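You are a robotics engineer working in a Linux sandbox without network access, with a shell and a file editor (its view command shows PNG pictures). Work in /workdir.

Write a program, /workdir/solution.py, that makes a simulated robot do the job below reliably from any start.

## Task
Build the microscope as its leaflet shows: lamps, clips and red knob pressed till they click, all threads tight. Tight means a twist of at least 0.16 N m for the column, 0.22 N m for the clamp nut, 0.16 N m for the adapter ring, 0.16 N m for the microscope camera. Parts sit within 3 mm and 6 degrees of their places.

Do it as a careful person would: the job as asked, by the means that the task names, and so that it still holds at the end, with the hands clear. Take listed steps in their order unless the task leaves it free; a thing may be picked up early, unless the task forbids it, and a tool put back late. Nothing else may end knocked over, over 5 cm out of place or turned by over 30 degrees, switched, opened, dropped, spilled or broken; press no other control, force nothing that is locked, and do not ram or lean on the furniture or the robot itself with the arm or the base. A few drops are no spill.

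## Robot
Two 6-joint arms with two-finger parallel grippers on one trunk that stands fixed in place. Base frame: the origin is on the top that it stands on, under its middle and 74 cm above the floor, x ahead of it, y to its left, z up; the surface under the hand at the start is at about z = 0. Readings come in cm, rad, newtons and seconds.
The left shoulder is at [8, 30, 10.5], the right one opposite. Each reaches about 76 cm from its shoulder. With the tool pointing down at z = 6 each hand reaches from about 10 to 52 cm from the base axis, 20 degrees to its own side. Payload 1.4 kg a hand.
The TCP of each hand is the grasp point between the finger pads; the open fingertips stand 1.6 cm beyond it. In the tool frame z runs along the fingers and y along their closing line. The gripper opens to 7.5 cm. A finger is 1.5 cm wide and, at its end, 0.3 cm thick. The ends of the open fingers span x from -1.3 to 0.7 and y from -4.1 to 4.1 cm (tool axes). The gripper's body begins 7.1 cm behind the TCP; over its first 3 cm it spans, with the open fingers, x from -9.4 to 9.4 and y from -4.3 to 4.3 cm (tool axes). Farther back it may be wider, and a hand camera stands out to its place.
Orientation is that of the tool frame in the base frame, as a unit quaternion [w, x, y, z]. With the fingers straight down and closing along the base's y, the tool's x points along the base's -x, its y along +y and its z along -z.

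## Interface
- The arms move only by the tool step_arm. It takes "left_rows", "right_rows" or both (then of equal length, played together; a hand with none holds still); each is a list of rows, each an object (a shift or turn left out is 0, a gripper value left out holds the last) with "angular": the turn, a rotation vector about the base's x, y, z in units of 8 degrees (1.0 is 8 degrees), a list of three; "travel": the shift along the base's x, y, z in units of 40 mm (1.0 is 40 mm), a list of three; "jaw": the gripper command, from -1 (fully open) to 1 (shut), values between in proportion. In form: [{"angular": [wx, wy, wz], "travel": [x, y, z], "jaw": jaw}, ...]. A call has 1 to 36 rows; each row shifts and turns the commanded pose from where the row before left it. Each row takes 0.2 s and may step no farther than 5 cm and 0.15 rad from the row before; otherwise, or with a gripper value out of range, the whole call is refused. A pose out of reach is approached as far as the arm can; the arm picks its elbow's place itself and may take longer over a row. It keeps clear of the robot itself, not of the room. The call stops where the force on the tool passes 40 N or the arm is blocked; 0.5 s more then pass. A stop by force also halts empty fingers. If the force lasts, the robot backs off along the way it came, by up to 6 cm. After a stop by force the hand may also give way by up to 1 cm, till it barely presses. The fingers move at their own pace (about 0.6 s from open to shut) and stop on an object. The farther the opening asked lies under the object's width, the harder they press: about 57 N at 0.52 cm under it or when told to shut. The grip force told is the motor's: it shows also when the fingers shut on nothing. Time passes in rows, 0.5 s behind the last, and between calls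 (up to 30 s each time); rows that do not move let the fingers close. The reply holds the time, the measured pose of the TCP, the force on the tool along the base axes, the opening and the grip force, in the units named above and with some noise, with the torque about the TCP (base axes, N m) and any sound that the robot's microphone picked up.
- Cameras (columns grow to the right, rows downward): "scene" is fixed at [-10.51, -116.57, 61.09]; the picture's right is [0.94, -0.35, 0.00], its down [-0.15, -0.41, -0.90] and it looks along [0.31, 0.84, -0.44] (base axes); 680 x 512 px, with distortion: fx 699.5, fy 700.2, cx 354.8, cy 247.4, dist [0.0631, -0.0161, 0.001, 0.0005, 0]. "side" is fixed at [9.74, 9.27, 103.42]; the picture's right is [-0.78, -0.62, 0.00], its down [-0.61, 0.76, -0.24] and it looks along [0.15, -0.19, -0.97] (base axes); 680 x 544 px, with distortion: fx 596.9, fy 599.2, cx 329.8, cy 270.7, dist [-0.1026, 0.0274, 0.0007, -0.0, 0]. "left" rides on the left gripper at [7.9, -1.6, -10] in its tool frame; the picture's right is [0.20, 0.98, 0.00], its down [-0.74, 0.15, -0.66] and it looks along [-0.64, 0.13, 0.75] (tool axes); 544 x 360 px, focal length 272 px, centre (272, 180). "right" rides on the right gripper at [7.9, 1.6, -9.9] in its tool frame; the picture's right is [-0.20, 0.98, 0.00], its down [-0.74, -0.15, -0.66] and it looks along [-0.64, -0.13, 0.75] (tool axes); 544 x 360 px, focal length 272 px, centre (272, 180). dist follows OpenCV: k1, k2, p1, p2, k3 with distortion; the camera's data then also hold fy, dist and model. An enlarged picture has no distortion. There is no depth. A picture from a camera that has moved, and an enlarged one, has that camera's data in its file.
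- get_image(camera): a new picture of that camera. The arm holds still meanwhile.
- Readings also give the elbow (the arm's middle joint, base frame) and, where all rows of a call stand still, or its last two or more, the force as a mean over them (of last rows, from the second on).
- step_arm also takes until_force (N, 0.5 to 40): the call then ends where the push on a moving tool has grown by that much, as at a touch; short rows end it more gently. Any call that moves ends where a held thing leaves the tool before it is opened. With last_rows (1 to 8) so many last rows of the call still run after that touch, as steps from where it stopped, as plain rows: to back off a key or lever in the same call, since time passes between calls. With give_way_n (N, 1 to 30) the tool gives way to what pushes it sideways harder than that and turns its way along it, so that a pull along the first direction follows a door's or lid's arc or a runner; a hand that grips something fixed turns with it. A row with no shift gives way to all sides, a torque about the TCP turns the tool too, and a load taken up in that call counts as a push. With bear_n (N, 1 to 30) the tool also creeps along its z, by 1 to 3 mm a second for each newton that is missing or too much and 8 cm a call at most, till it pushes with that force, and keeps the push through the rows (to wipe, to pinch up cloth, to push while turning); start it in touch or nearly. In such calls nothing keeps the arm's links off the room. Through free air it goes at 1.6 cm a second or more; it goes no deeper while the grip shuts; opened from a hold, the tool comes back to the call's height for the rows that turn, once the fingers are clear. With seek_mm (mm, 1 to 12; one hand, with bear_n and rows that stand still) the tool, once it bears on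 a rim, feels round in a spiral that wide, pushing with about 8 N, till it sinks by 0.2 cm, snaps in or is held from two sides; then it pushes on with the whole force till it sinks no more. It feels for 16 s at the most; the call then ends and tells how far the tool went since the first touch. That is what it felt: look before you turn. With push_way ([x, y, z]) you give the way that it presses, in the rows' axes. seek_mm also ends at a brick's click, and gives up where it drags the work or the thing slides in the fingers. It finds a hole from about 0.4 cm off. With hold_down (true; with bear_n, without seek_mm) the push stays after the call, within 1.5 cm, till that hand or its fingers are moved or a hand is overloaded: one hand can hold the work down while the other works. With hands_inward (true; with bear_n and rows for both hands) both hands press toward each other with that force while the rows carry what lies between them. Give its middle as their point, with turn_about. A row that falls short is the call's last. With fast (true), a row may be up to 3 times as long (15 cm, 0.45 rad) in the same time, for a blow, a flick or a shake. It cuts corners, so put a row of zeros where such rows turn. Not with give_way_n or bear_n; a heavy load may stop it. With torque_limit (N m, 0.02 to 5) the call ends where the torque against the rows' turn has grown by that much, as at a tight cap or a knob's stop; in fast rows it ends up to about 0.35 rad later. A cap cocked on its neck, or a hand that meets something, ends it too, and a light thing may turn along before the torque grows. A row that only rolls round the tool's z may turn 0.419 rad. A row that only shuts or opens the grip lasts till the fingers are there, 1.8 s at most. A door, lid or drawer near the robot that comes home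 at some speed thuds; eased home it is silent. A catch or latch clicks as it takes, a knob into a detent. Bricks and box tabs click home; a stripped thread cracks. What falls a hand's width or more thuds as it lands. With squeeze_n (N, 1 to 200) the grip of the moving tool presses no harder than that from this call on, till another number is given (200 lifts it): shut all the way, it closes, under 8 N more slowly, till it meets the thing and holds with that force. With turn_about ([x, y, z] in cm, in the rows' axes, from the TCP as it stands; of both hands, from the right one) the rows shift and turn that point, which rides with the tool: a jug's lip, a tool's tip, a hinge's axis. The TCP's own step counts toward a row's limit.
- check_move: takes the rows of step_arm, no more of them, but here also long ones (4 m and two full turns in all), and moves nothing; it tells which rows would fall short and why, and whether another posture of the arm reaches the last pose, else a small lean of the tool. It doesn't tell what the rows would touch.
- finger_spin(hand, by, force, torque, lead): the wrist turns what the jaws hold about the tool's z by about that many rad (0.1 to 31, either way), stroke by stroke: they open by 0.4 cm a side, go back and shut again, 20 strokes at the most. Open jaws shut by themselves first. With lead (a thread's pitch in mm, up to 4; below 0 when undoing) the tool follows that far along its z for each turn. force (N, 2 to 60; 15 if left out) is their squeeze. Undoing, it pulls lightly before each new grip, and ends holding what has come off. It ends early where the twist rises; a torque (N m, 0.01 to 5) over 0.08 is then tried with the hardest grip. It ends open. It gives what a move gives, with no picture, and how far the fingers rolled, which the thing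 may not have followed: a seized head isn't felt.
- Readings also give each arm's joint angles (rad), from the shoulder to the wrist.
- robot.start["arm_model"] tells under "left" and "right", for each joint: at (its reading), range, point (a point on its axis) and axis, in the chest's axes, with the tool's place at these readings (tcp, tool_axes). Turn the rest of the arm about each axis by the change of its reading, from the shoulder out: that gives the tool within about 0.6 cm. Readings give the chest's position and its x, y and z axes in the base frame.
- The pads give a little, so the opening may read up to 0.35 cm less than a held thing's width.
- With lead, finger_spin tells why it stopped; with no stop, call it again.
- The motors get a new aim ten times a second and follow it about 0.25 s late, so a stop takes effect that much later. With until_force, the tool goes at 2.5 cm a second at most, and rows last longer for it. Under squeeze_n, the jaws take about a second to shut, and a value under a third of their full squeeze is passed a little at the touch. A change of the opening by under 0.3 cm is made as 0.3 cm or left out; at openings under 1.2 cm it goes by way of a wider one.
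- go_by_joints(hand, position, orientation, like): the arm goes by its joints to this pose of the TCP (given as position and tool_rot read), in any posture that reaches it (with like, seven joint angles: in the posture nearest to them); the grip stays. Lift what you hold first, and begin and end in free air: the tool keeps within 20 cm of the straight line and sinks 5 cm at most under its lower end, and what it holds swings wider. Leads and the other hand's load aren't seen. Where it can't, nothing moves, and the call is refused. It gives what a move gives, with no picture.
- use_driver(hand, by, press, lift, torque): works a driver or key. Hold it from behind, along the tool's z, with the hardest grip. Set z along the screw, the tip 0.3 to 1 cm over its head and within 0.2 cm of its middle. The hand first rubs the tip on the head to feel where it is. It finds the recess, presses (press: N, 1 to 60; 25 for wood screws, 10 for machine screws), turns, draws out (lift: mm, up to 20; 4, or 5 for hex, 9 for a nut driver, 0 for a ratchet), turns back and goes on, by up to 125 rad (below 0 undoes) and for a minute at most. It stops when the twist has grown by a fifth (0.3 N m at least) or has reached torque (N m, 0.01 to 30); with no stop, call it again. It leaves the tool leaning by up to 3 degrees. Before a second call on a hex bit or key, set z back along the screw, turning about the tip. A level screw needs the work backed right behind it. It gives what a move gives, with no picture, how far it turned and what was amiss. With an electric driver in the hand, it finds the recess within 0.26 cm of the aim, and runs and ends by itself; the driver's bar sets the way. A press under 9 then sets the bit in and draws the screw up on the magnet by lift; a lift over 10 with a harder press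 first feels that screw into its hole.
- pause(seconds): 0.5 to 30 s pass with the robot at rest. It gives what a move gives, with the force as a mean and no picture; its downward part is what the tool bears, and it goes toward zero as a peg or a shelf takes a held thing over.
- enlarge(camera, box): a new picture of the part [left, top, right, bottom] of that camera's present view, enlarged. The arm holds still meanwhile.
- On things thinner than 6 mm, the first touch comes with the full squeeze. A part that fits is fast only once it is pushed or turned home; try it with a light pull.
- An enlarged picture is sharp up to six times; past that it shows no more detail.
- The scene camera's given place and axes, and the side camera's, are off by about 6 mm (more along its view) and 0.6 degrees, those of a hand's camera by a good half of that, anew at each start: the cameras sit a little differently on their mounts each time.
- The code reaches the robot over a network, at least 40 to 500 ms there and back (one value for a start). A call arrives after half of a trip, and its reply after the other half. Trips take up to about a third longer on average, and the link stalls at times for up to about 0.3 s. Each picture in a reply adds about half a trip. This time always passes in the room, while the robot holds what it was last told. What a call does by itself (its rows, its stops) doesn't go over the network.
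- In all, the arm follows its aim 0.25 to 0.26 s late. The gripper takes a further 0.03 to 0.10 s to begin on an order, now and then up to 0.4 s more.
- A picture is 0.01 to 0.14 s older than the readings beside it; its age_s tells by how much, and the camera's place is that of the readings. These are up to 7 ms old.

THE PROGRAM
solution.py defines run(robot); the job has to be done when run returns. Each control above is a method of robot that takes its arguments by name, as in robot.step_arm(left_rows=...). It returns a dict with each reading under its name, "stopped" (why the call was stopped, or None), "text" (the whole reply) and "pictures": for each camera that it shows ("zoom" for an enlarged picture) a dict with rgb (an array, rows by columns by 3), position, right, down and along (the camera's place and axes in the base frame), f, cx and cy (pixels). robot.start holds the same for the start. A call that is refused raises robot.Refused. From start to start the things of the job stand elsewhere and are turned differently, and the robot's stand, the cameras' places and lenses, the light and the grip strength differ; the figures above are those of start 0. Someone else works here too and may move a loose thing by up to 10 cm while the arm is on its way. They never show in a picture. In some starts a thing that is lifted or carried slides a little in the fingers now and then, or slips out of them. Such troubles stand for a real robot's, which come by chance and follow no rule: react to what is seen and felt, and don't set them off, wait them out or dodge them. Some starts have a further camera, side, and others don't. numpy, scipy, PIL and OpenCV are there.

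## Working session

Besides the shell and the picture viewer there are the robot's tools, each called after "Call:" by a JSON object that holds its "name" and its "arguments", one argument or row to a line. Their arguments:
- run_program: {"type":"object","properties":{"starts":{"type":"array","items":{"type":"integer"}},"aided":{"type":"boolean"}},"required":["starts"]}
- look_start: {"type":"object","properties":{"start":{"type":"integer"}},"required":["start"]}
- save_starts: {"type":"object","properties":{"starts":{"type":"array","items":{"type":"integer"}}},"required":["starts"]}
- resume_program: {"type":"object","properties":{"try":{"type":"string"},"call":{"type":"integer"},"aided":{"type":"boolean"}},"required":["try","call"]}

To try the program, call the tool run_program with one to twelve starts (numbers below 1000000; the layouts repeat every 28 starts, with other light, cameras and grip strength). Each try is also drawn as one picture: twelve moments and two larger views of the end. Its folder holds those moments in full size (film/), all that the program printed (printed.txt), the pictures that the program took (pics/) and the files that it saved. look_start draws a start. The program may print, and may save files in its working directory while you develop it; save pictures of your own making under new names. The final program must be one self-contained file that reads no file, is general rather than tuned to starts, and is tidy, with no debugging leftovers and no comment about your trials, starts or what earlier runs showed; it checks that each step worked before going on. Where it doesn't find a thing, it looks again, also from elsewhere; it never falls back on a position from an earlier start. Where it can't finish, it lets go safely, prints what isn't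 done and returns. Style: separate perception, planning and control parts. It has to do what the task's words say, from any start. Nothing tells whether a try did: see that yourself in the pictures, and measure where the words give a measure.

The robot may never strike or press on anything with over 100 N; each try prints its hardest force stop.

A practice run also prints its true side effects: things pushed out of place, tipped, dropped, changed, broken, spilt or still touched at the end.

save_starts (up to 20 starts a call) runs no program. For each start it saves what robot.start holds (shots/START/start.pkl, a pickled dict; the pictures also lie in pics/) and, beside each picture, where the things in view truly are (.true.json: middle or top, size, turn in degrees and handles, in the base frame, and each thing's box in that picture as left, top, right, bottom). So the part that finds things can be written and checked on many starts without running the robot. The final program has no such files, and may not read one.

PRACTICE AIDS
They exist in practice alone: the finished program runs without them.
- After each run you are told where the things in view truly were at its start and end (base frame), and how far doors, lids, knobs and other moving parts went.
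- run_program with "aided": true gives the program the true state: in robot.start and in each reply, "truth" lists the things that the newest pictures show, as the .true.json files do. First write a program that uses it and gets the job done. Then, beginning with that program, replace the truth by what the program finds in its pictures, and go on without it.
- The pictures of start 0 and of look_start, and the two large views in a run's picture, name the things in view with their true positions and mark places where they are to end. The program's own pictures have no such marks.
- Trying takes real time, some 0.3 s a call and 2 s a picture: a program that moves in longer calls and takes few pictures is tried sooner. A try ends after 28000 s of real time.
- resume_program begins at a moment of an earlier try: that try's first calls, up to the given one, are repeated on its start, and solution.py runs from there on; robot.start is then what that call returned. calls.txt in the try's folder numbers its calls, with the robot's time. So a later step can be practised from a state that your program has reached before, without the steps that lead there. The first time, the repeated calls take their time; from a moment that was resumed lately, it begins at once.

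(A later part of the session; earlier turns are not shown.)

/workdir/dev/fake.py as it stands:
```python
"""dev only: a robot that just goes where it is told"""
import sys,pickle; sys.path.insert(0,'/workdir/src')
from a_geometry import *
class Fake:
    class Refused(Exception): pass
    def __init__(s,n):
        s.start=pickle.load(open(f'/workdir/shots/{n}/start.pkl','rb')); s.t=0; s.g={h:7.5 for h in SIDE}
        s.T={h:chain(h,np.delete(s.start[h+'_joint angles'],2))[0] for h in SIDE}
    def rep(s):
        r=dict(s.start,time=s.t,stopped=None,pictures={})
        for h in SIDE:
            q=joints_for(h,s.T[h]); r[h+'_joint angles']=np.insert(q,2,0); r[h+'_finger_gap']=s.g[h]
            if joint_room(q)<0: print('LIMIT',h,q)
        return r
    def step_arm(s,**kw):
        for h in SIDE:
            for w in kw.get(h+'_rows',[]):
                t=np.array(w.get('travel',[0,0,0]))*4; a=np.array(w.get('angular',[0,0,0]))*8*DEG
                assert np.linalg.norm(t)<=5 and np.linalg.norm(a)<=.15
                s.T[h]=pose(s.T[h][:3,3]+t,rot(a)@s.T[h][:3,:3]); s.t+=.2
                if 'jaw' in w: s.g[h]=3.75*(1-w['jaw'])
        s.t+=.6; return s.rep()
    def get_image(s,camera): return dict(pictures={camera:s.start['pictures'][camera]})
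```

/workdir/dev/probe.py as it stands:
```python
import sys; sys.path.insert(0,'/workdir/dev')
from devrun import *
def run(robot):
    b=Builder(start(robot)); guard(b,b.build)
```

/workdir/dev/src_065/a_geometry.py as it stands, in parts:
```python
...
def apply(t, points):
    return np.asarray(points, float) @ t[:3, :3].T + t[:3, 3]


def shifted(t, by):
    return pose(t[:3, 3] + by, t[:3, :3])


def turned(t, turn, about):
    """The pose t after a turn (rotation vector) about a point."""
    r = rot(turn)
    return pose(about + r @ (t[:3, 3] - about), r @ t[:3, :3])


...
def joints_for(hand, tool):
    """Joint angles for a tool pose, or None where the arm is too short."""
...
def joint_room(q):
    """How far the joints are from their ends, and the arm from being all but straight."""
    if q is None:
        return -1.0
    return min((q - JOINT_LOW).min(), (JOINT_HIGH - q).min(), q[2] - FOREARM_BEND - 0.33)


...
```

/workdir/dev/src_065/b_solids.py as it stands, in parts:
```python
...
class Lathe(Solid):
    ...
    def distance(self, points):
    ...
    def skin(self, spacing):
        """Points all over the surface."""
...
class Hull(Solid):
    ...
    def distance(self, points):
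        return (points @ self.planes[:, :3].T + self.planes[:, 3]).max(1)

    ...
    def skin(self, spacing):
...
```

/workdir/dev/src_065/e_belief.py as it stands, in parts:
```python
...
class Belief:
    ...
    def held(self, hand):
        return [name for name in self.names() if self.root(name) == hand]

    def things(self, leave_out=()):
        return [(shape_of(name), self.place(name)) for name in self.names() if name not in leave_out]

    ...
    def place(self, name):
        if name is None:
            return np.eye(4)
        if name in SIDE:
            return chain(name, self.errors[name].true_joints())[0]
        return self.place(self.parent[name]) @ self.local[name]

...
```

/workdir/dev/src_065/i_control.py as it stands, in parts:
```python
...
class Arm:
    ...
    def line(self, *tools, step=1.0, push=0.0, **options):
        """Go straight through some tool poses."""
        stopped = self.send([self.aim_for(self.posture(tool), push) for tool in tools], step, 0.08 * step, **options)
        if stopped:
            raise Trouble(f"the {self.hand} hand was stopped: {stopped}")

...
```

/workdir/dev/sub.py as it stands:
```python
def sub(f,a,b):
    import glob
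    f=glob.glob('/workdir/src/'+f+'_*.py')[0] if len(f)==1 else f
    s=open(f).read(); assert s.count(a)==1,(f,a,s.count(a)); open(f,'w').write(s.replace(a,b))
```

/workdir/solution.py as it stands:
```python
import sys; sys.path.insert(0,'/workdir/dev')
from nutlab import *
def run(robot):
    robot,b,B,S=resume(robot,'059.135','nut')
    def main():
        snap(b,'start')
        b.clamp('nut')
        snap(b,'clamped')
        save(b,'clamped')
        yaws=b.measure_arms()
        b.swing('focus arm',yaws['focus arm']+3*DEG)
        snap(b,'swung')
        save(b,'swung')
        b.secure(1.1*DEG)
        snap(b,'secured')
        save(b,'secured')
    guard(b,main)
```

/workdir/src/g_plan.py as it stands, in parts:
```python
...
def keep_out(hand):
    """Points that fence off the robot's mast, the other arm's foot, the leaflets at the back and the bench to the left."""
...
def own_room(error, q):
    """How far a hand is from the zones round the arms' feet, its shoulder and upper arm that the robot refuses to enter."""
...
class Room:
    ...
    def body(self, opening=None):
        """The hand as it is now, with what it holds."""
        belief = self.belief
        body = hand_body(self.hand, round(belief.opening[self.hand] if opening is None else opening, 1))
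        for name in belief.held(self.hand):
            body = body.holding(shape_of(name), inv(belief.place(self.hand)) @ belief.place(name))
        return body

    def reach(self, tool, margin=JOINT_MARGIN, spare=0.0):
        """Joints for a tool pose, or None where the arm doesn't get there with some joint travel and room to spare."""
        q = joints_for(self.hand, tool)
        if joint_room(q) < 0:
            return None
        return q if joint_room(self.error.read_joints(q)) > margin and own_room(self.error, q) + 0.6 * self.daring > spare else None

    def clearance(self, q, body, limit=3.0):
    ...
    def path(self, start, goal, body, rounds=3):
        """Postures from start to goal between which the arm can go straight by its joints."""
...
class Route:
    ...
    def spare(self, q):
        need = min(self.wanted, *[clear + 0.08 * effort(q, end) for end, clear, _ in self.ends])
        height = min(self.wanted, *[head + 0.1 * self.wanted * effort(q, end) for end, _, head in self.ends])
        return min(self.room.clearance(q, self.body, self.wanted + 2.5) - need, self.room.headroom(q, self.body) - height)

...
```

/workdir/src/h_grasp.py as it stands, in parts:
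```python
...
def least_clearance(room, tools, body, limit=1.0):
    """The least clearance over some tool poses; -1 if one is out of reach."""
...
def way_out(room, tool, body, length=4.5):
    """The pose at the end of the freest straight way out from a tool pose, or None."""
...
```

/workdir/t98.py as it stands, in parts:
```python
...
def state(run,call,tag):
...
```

```bash
cd /workdir && grep -n "def distance" -A16 src/b_solids.py | head -80; sed -n 119,134p src/e_belief.py
```

```text
52:    def distance(self, points):
53-        p = np.c_[np.hypot(points[:, 0], points[:, 1]), points[:, 2]][:, None] - self.start
54-        s = np.clip((p * self.step).sum(2) / (self.step ** 2).sum(1), 0, 1)
55-        d = np.linalg.norm(p - s[..., None] * self.step, axis=2).min(1)
56-        with np.errstate(invalid="ignore", divide="ignore"):
57-            s = p[..., 1] / self.step[:, 1]
58-            crossings = ((p[..., 1] > 0) != (p[..., 1] > self.step[:, 1])) & (s * self.step[:, 0] > p[..., 0])
59-        return np.where(crossings.sum(1) % 2 == 1, -d, d)
60-
61-    def edges(self, eye, spacing):
62-        """Points on rims and outlines, and the edges' directions there."""
63-        points, tangents = [], []
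64-        for r, z in np.unique(self.profile[self.profile[:, 0] > 0.05], axis=0):
65-            count = int(np.clip(2 * np.pi * r / spacing, 8, 400))
66-            a = (np.arange(count) + 0.5) * 2 * np.pi / count
67-            points.append(np.c_[r * np.cos(a), r * np.sin(a), np.full(count, z)])
68-            tangents.append(np.c_[-np.sin(a), np.cos(a), np.zeros(count)])
--
117:    def distance(self, points):
118-        return (points @ self.planes[:, :3].T + self.planes[:, 3]).max(1)
119-
120-    def edges(self, eye, spacing):
121-        points, tangents = [np.zeros((0, 3))], [np.zeros((0, 3))]
122-        for a, b, first, second in self.lines:
123-            facing = int(first @ (eye - a) > 0) + int(second @ (eye - a) > 0)
124-            count = int(np.linalg.norm(b - a) / spacing + 0.7)
125-            if count and (facing == 1 or facing == 2 and first @ second < 0.8):
126-                points.append(a + np.outer((np.arange(count) + 0.5) / count, b - a))
127-                tangents.append(np.tile(unit(b - a), (count, 1)))
128-        return np.vstack(points), np.vstack(tangents)
129-
130-    def skin(self, spacing):
131-        points = []
132-        for a, b, c in self.triangles:
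133-            n = 1 + int(max(np.linalg.norm(b - a), np.linalg.norm(c - a), np.linalg.norm(c - b)) / spacing * 1.5)
--
191:    def distance(self, place, points, limit):
192-        """Least distance from the points; anything beyond the limit is told as the limit."""
193-        points = points[np.linalg.norm(points - apply(place, self.middle), axis=1) < self.reach + limit]
194-        points, least = apply(inv(place), points), limit
195-        for solid in self.solids if len(points) else ():
196-            near = points[np.linalg.norm(points - solid.middle, axis=1) < solid.reach + least]
197-            if len(near):
198-                least = min(least, solid.distance(apply(inv(solid.frame), near)).min())
199-        return least
200-
201-    def edges(self, place, eye, spacing):
202-        points, tangents = [], []
203-        for solid in self.solids:
204-            p, t = solid.edges(apply(inv(place @ solid.frame), eye), spacing)
205-            points.append(apply(solid.frame, p))
206-            tangents.append(t @ solid.frame[:3, :3].T)
207-        return np.vstack(points), np.vstack(tangents)
    def held(self, hand):
        return [name for name in self.names() if self.root(name) == hand]

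    def things(self, leave_out=()):
        return [(shape_of(name), self.place(name)) for name in self.names() if name not in leave_out]

    def hand_things(self, hand, tool=None, opening=None):
        tool = self.place(hand + " fingers") if tool is None else tool
        opening = round(self.opening[hand] if opening is None else opening, 1)
        return [(fingers_shape(opening), tool), (palm_shape(opening), tool)]

    def arm_things(self, hand, q=None, opening=None):
        q = self.errors[hand].true_joints() if q is None else q
        tool = chain(hand, q)[0]
        return [*self.hand_things(hand, tool, opening), (camera_shape(hand), tool), *link_things(hand, q)]
```

```bash
cd /workdir && cat > t102.py <<'EOF'
from t98 import *
b,B=state('059.127',1391,'trouble1402')
for n in ARMS: B.local[n]=PARTS[n].seat
room=b.room('left',apart=0.5,daring=True); arm=b.arms['left']; body=room.body()
print(arm.tool[:3,3],arm.tool[:3,2],apply(B.place('lamp bracket'),np.array([0,-10,0.5])),room.clearance(arm.joints,body),arm.joints,own_room(room.error,arm.joints))
for dy in (-0.3,-0.15,0,0.15,0.3):
    tool=shifted(arm.tool,dy*EY)
    t=time.time(); w=way_out(room,tool,body); print(dy,'%.2f'%least_clearance(room,[tool],body),None if w is None else w[:3,3]-tool[:3,3],'%.2f s'%(time.time()-t))
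for s in np.arange(0,5,0.8): 
    tool=shifted(arm.tool,-s*arm.tool[:3,2]); q=joints_for('left',tool); print('%.1f %.2f'%(s,least_clearance(room,[tool],body)),q,own_room(room.error,q))
EOF
python t102.py
```

```text
[ 28.15 -10.76   9.9 ] [ 0.93  0.24 -0.26] [ 28.67 -10.68   9.25] 0.38400774016470374 [1.4  0.87 1.01 1.54 2.86 1.83] inf
-0.3 -1.00 None 0.01 s
-0.15 -1.00 None 0.01 s
0 -1.00 None 0.01 s
0.15 -1.00 None 0.01 s
0.3 -1.00 None 0.02 s
0.0 -1.00 [1.4  0.87 1.01 1.54 2.86 1.83] inf
0.8 -1.00 [1.42 0.9  0.96 1.62 2.86 1.89] inf
1.6 -1.00 [1.43 0.92 0.91 1.7  2.85 1.94] inf
2.4 -1.00 [1.45 0.95 0.86 1.78 2.84 2.  ] inf
3.2 -1.00 [1.47 0.98 0.8  1.85 2.84 2.05] inf
4.0 -1.00 [1.48 1.01 0.74 1.93 2.83 2.1 ] inf
4.8 -1.00 [1.5  1.05 0.67 2.   2.82 2.14] inf
```

```bash
cd /workdir && grep -n "JOINT_LOW\|def joint_room" -A2 src/a_geometry.py | head -30; grep -n "JOINT_MARGIN\|\.reach(" src/*.py | cut -c1-170; python - <<'EOF'
import sys; sys.path.insert(0,'dev')
from sub import sub
sub('g','''        things = belief.things([*leave_out, *belief.held(hand)])
        points = [keep_out(hand), *[apply(place, shape.skin(0.3 if shape.reach < 11 else 0.4)) for shape, place in things],
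''','''        self.things, self.margin = belief.things([*leave_out, *belief.held(hand)]), JOINT_MARGIN
        points = [keep_out(hand), *[apply(place, shape.skin(0.3 if shape.reach < 11 else 0.4)) for shape, place in self.things],
''')
sub('g','''    def reach(self, tool, margin=JOINT_MARGIN, spare=0.0):
        """Joints for a tool pose, or None where the arm doesn't get there with some joint travel and room to spare."""
        q = joints_for(self.hand, tool)
        if joint_room(q) < 0:
            return None
''','''    def reach(self, tool, margin=None, spare=0.0):
        """Joints for a tool pose, or None where the arm doesn't get there with some joint travel and room to spare."""
        q, margin = joints_for(self.hand, tool), margin or self.margin
        if joint_room(q) < margin - 0.05:
            return None
''')
sub('g','''    def headroom(self''','''    def overlap(self, tools, body):
        """How deep the fingertips get into any thing at some tool poses."""
        tips = np.vstack([apply(tool, body.points[body.radii < 0.04]) for tool in tools])
        return -min([0.0, *[shape.distance(place, tips, 0.0) for shape, place in self.things]])

    def headroom(self''')
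sub('h','''    here, back = least_clearance(room, [tool], body), -tool[:3, 2]
''','''    here, depth, back = max(least_clearance(room, [tool], body), 0), room.overlap([tool], body), -tool[:3, 2]
''')
sub('h','''            if end > most + 0.1 and least_clearance(room, tools, body) > min(here - 0.08, 0.35):
''','''            if (end > most + 0.1 and least_clearance(room, tools, body) > min(here - 0.08, 0.35)
                    and room.overlap(tools, body) < depth + 0.15):
''')
sub('j','''        if room.clearance(arm.joints, room.body()) < 1.2:
''','''        room.margin = min(JOINT_MARGIN, joint_room(arm.error.q) - 0.02)
        if room.clearance(arm.joints, room.body()) < 1.2:
''')
EOF
sed -i 's/^for dy in/room.margin=min(JOINT_MARGIN, joint_room(arm.error.q) - 0.02); print(room.margin,joint_room(arm.joints))\nfor dy in/' t102.py; python t102.py
```

```text
119:JOINT_LOW = np.array([-2.583, -1.536, 0.035, -1.536, 0.035, -2.059])
120-JOINT_HIGH = np.array([3.019, 2.059, 3.054, 1.536, 3.107, 2.059])
121-SHOULDER_OUT, SHOULDER_UP, UPPER_ARM, WRIST_LINK = 2.0, 10.5, 26.4, 7.4
--
172:def joint_room(q):
173-    """How far the joints are from their ends, and the arm from being all but straight."""
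174-    if q is None:
--
176:    return min((q - JOINT_LOW).min(), (JOINT_HIGH - q).min(), q[2] - FOREARM_BEND - 0.33)
177-
178-
src/g_plan.py:8:JOINT_MARGIN = 0.05
src/g_plan.py:117:    def reach(self, tool, margin=JOINT_MARGIN, spare=0.0):
src/g_plan.py:192:            yield self.room.reach(shifted(tool, far * (-tool[:3, 2] if back else EZ)))
src/h_grasp.py:188:    postures = [room.reach(tool) for tool in tools]
src/h_grasp.py:234:            room_left = min(joint_room(room.reach(shifted(self.tool, EZ * z))) for z in (self.slide, part.depth + 1.0))
src/h_grasp.py:245:    q = room.reach(tool) if part.joint == "click" else None
src/h_grasp.py:275:        low, high = room.reach(tool), room.reach(shifted(tool, EZ * lift))
src/h_grasp.py:329:                      if self.rooms[t.hand].reach(self.belief.place(self.name) @ t.hold, spare=1.4) is not None)
src/h_grasp.py:473:        free = [room.reach(tool, 0.1) is not None and room.reach(shifted(tool, EZ), 0.07) is not None
[ 28.15 -10.76   9.9 ] [ 0.93  0.24 -0.26] [ 28.67 -10.68   9.25] 0.38400774016470374 [1.4  0.87 1.01 1.54 2.86 1.83] inf
-0.010999999999999881 -0.006301158287313591
-0.3 0.22 None 0.02 s
-0.15 0.37 None 0.02 s
0 0.38 None 0.02 s
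0.15 0.24 None 0.02 s
0.3 0.10 [0.71 0.09 2.6 ] 0.03 s
0.0 0.38 [1.4  0.87 1.01 1.54 2.86 1.83] inf
0.8 -1.00 [1.42 0.9  0.96 1.62 2.86 1.89] inf
1.6 -1.00 [1.43 0.92 0.91 1.7  2.85 1.94] inf
2.4 -1.00 [1.45 0.95 0.86 1.78 2.84 2.  ] inf
3.2 -1.00 [1.47 0.98 0.8  1.85 2.84 2.05] inf
4.0 -1.00 [1.48 1.01 0.74 1.93 2.83 2.1 ] inf
4.8 -1.00 [1.5  1.05 0.67 2.   2.82 2.14] inf
```

```bash
cd /workdir && grep -n "way_out(" src/*.py | cut -c1-200; python - <<'EOF'
import sys; sys.path.insert(0,'dev')
from sub import sub
sub('g','''        if joint_room(q) < margin - 0.05:''','''        if joint_room(q) < min(0, margin - JOINT_MARGIN):''')
sub('h','''def way_out(room, tool, body, length=4.5):
    """The pose at the end of the freest straight way out from a tool pose, or None."""
''','''def way_out(room, tool, body, turn=np.zeros(3), length=4.5):
    """The pose at the end of the freest straight way out from a tool pose, or None; turn is made with each cm."""
''')
sub('h','''            tools = [shifted(tool, s * way) for s in np.linspace(0, far, 2 + int(far / 0.8))[1:]]
''','''            tools = [shifted(turned(tool, s * turn, tool[:3, 3]), s * way) for s in np.linspace(0, far, 2 + int(far / 0.8))[1:]]
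''')
sub('j','''        """Draw a hand straight away from whatever it is close to."""''','''        """Draw a hand straight away from whatever it is close to, turning it a little if the joints need that."""''')
sub('j','''            away = way_out(room, arm.tool, room.body())
            with suppress(Trouble):
                arm.line(shifted(arm.tool, -2.5 * arm.tool[:3, 2]) if away is None else away)
''','''            turns = [0.0 * EZ] + [rate * arm.tool[:3, axis] for axis in (1, 0, 2) for rate in (2 * DEG, -2 * DEG)]
            ends = (way_out(room, arm.tool, room.body(), turn) for turn in turns)
            with suppress(Trouble):
                arm.line(next((end for end in ends if end is not None), shifted(arm.tool, -2.5 * arm.tool[:3, 2])))
''')
EOF
cat >> t102.py <<'EOF'
for turn in [rate * arm.tool[:3, axis] for axis in (1, 0, 2) for rate in (2 * DEG, -2 * DEG)]:
    t=time.time(); w=way_out(room,arm.tool,body,turn); print(turn,None if w is None else (w[:3,3]-arm.tool[:3,3],joints_for('left',w)),'%.2f s'%(time.time()-t))
EOF
python t102.py | tail -7
```

```text
src/h_grasp.py:199:def way_out(room, tool, body, length=4.5):
src/j_crew.py:115:            away = way_out(room, arm.tool, room.body())
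src/k_job.py:77:            above = way_out(self.room(hand, other_arm=not self.may_move(OTHER[hand]), daring=True), tool, taking.body)
src/l_screw.py:20:        self.hover = way_out(room, self.arc(self.at)[0], self.turning.body)
src/l_screw.py:38:            if all(way_out(self.crew.room(way.hand, other_arm=False), tool, way.body) is not None for way, tool in stops):
4.8 -1.00 [1.5  1.05 0.67 2.   2.82 2.14] inf
[-0.01  0.03  0.  ] (array([-2.94, -0.61, -3.35]), array([1.43, 0.87, 1.05, 1.47, 2.7 , 1.81])) 0.06 s
[ 0.01 -0.03 -0.  ] None 0.01 s
[-0.01 -0.   -0.03] (array([-2.64, -0.68,  3.58]), array([1.46, 0.62, 1.29, 1.16, 2.87, 1.5 ])) 0.02 s
[0.01 0.   0.03] None 0.01 s
[ 0.03  0.01 -0.01] None 0.02 s
[-0.03 -0.01  0.01] (array([0.71, 0.09, 2.6 ]), array([1.38, 0.83, 0.99, 1.56, 2.87, 1.87])) 0.03 s
```

```bash
cd /workdir && cat dev/smoke.py && (time timeout 560 python dev/smoke.py 13 2>&1 | tail -32 | cut -c1-200)
```

```text
"""python dev/smoke.py LAYOUT... [-v]: the whole job on a kinematic robot without eyes"""
import sys,time,traceback,resource; sys.path[:0]=['/workdir','/workdir/dev','/workdir/src']
from t3 import world
from fake import Fake
import m_build; from m_build import *
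np.set_printoptions(suppress=True,precision=2,linewidth=200)
V='-v' in sys.argv
class Rob(Fake):
    n=0; width={}
    def rep(s):
        r=dict(s.start,time=s.t,stopped=None,pictures={},text='heard: snap')
        for h in SIDE:
            q=joints_for(h,s.T[h]); r[h+'_joint angles']=np.insert(q,2,0); r[h+'_finger_gap']=s.g[h] or s.width.get(h,0)
        s.n+=1; return r
class F: sound=True; count=100; share=1
class Vw:
    def __init__(s,h): s.hand=h
def run(n):
    rob=Rob(n); b=Builder(rob); B=b.belief; W=world(n); out=[]
    def log(*w):
        l=' '.join('%.1f'%x if isinstance(x,float) else str(x) for x in w)
        if V and w[0] not in('remeasured','aligned','lowered','at grasp','in hand','width','let go'): print(rob.n,l,flush=True)
        if w[0] in('TROUBLE','DETOUR'): out.append(l[:60] if w[0]=='TROUBLE' else 'D:'+b.load.name[:6]+('h' if w[-1] else 't'))
    for m in list(sys.modules.values()):
        if '/src/' in (getattr(m,'__file__','') or ''): m.log=log
    E=b.eyes; E.picture=lambda h:Vw(h); E.close_up=lambda h,*a:Vw(h); E.measure_fingers=lambda v:0; E.measure_all=lambda v:{}
    def measure(v,name,least=0):
        E.seen.add(B.root(name)); B.cov[B.slots[name],B.slots[name]]*=0.01; return F
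    E.measure=measure
    def search(v,name,*a):
        if rob.n<8: return False
        B.put(name,W.local[name],spread(.1,1)); return True
    E.search=search
    so=b.shut_on
    def shut_on(name,t,sq): rob.width[t.hand]=t.grip.width-.1; so(name,t,sq)
    b.shut_on=shut_on
    ot=Screwing.__dict__.get('_turn') or Screwing.turn; Screwing._turn=ot
    def turn(s,end,sq):
        rob.width[s.arm.hand]=s.turning.grip.width-.1; Arm.twist=lambda a,p:0.5 if s.height<0 and (not s.on_lens or b.busy) else .03
        r=ot(s,end,sq); B.local[s.name][2,3]=max(B.local[s.name][2,3]-.2,PARTS[s.name].seat[2,3]-.06); return r
    Screwing.turn=turn
    sec=b.secure
    def secure(w):
        for k,y in zip(ARMS,(-6,-9,-9.5) if 'camera' not in b.done else (2,2,2)): B.local[k]=PARTS[k].seat@upright(0,0,0,y*DEG)
        sd=b.swing
        def swing(name,yaw=0):
            sd(name,yaw)
            if 'camera' in b.done:
                for k in ARMS: B.local[k]=PARTS[k].seat
        b.swing=swing; sec(w); b.swing=sd
    b.secure=secure
    t0=time.process_time()
    try: b.build(); end='OK'
    except Trouble as e: end='FAIL '+str(e)
    except Exception: end='CRASH '+traceback.format_exc()[-900:]
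    print(n,end,len(b.done),'calls',rob.n,'cpu %d'%(time.process_time()-t0),'rss %d'%(resource.getrusage(0).ru_maxrss/1e3),out[:12],flush=True)
for n in [int(a) for a in sys.argv[1:] if a.isdigit()]: run(n)
   52 s  The knob is home.
   79 s  The plate is home.
  109 s  The clip 1 is home.
  132 s  The clip 2 is home.
  160 s  The lamp 1 is home.
  182 s  The lamp 2 is home.
  243 s  The column is home.
  269 s  The collar is home.
  300 s  The lamp bracket is home.
  332 s  The spacer is home.
  358 s  The ring light is home.
  384 s  The focus arm is home.
  413 s  The screen bracket is home.
  433 s  The washer is home.
  535 s  The nut is home.
  568 s  The lens is home.
  712 s  The adapter is home.
  979 s  The camera is home.
 1089 s  The monitor is home.
13 OK 19 calls 535 cpu 151 rss 125 ['D:monitot']
real	2m31.182s
user	2m32.041s
sys	0m0.116s
```

```bash
cd /workdir && cp dev/probe.py solution.py && cp -r src dev/src_066 && df -h /workdir | tail -1
```

```text
/dev/vda        252G   17G   65G  21% /
```

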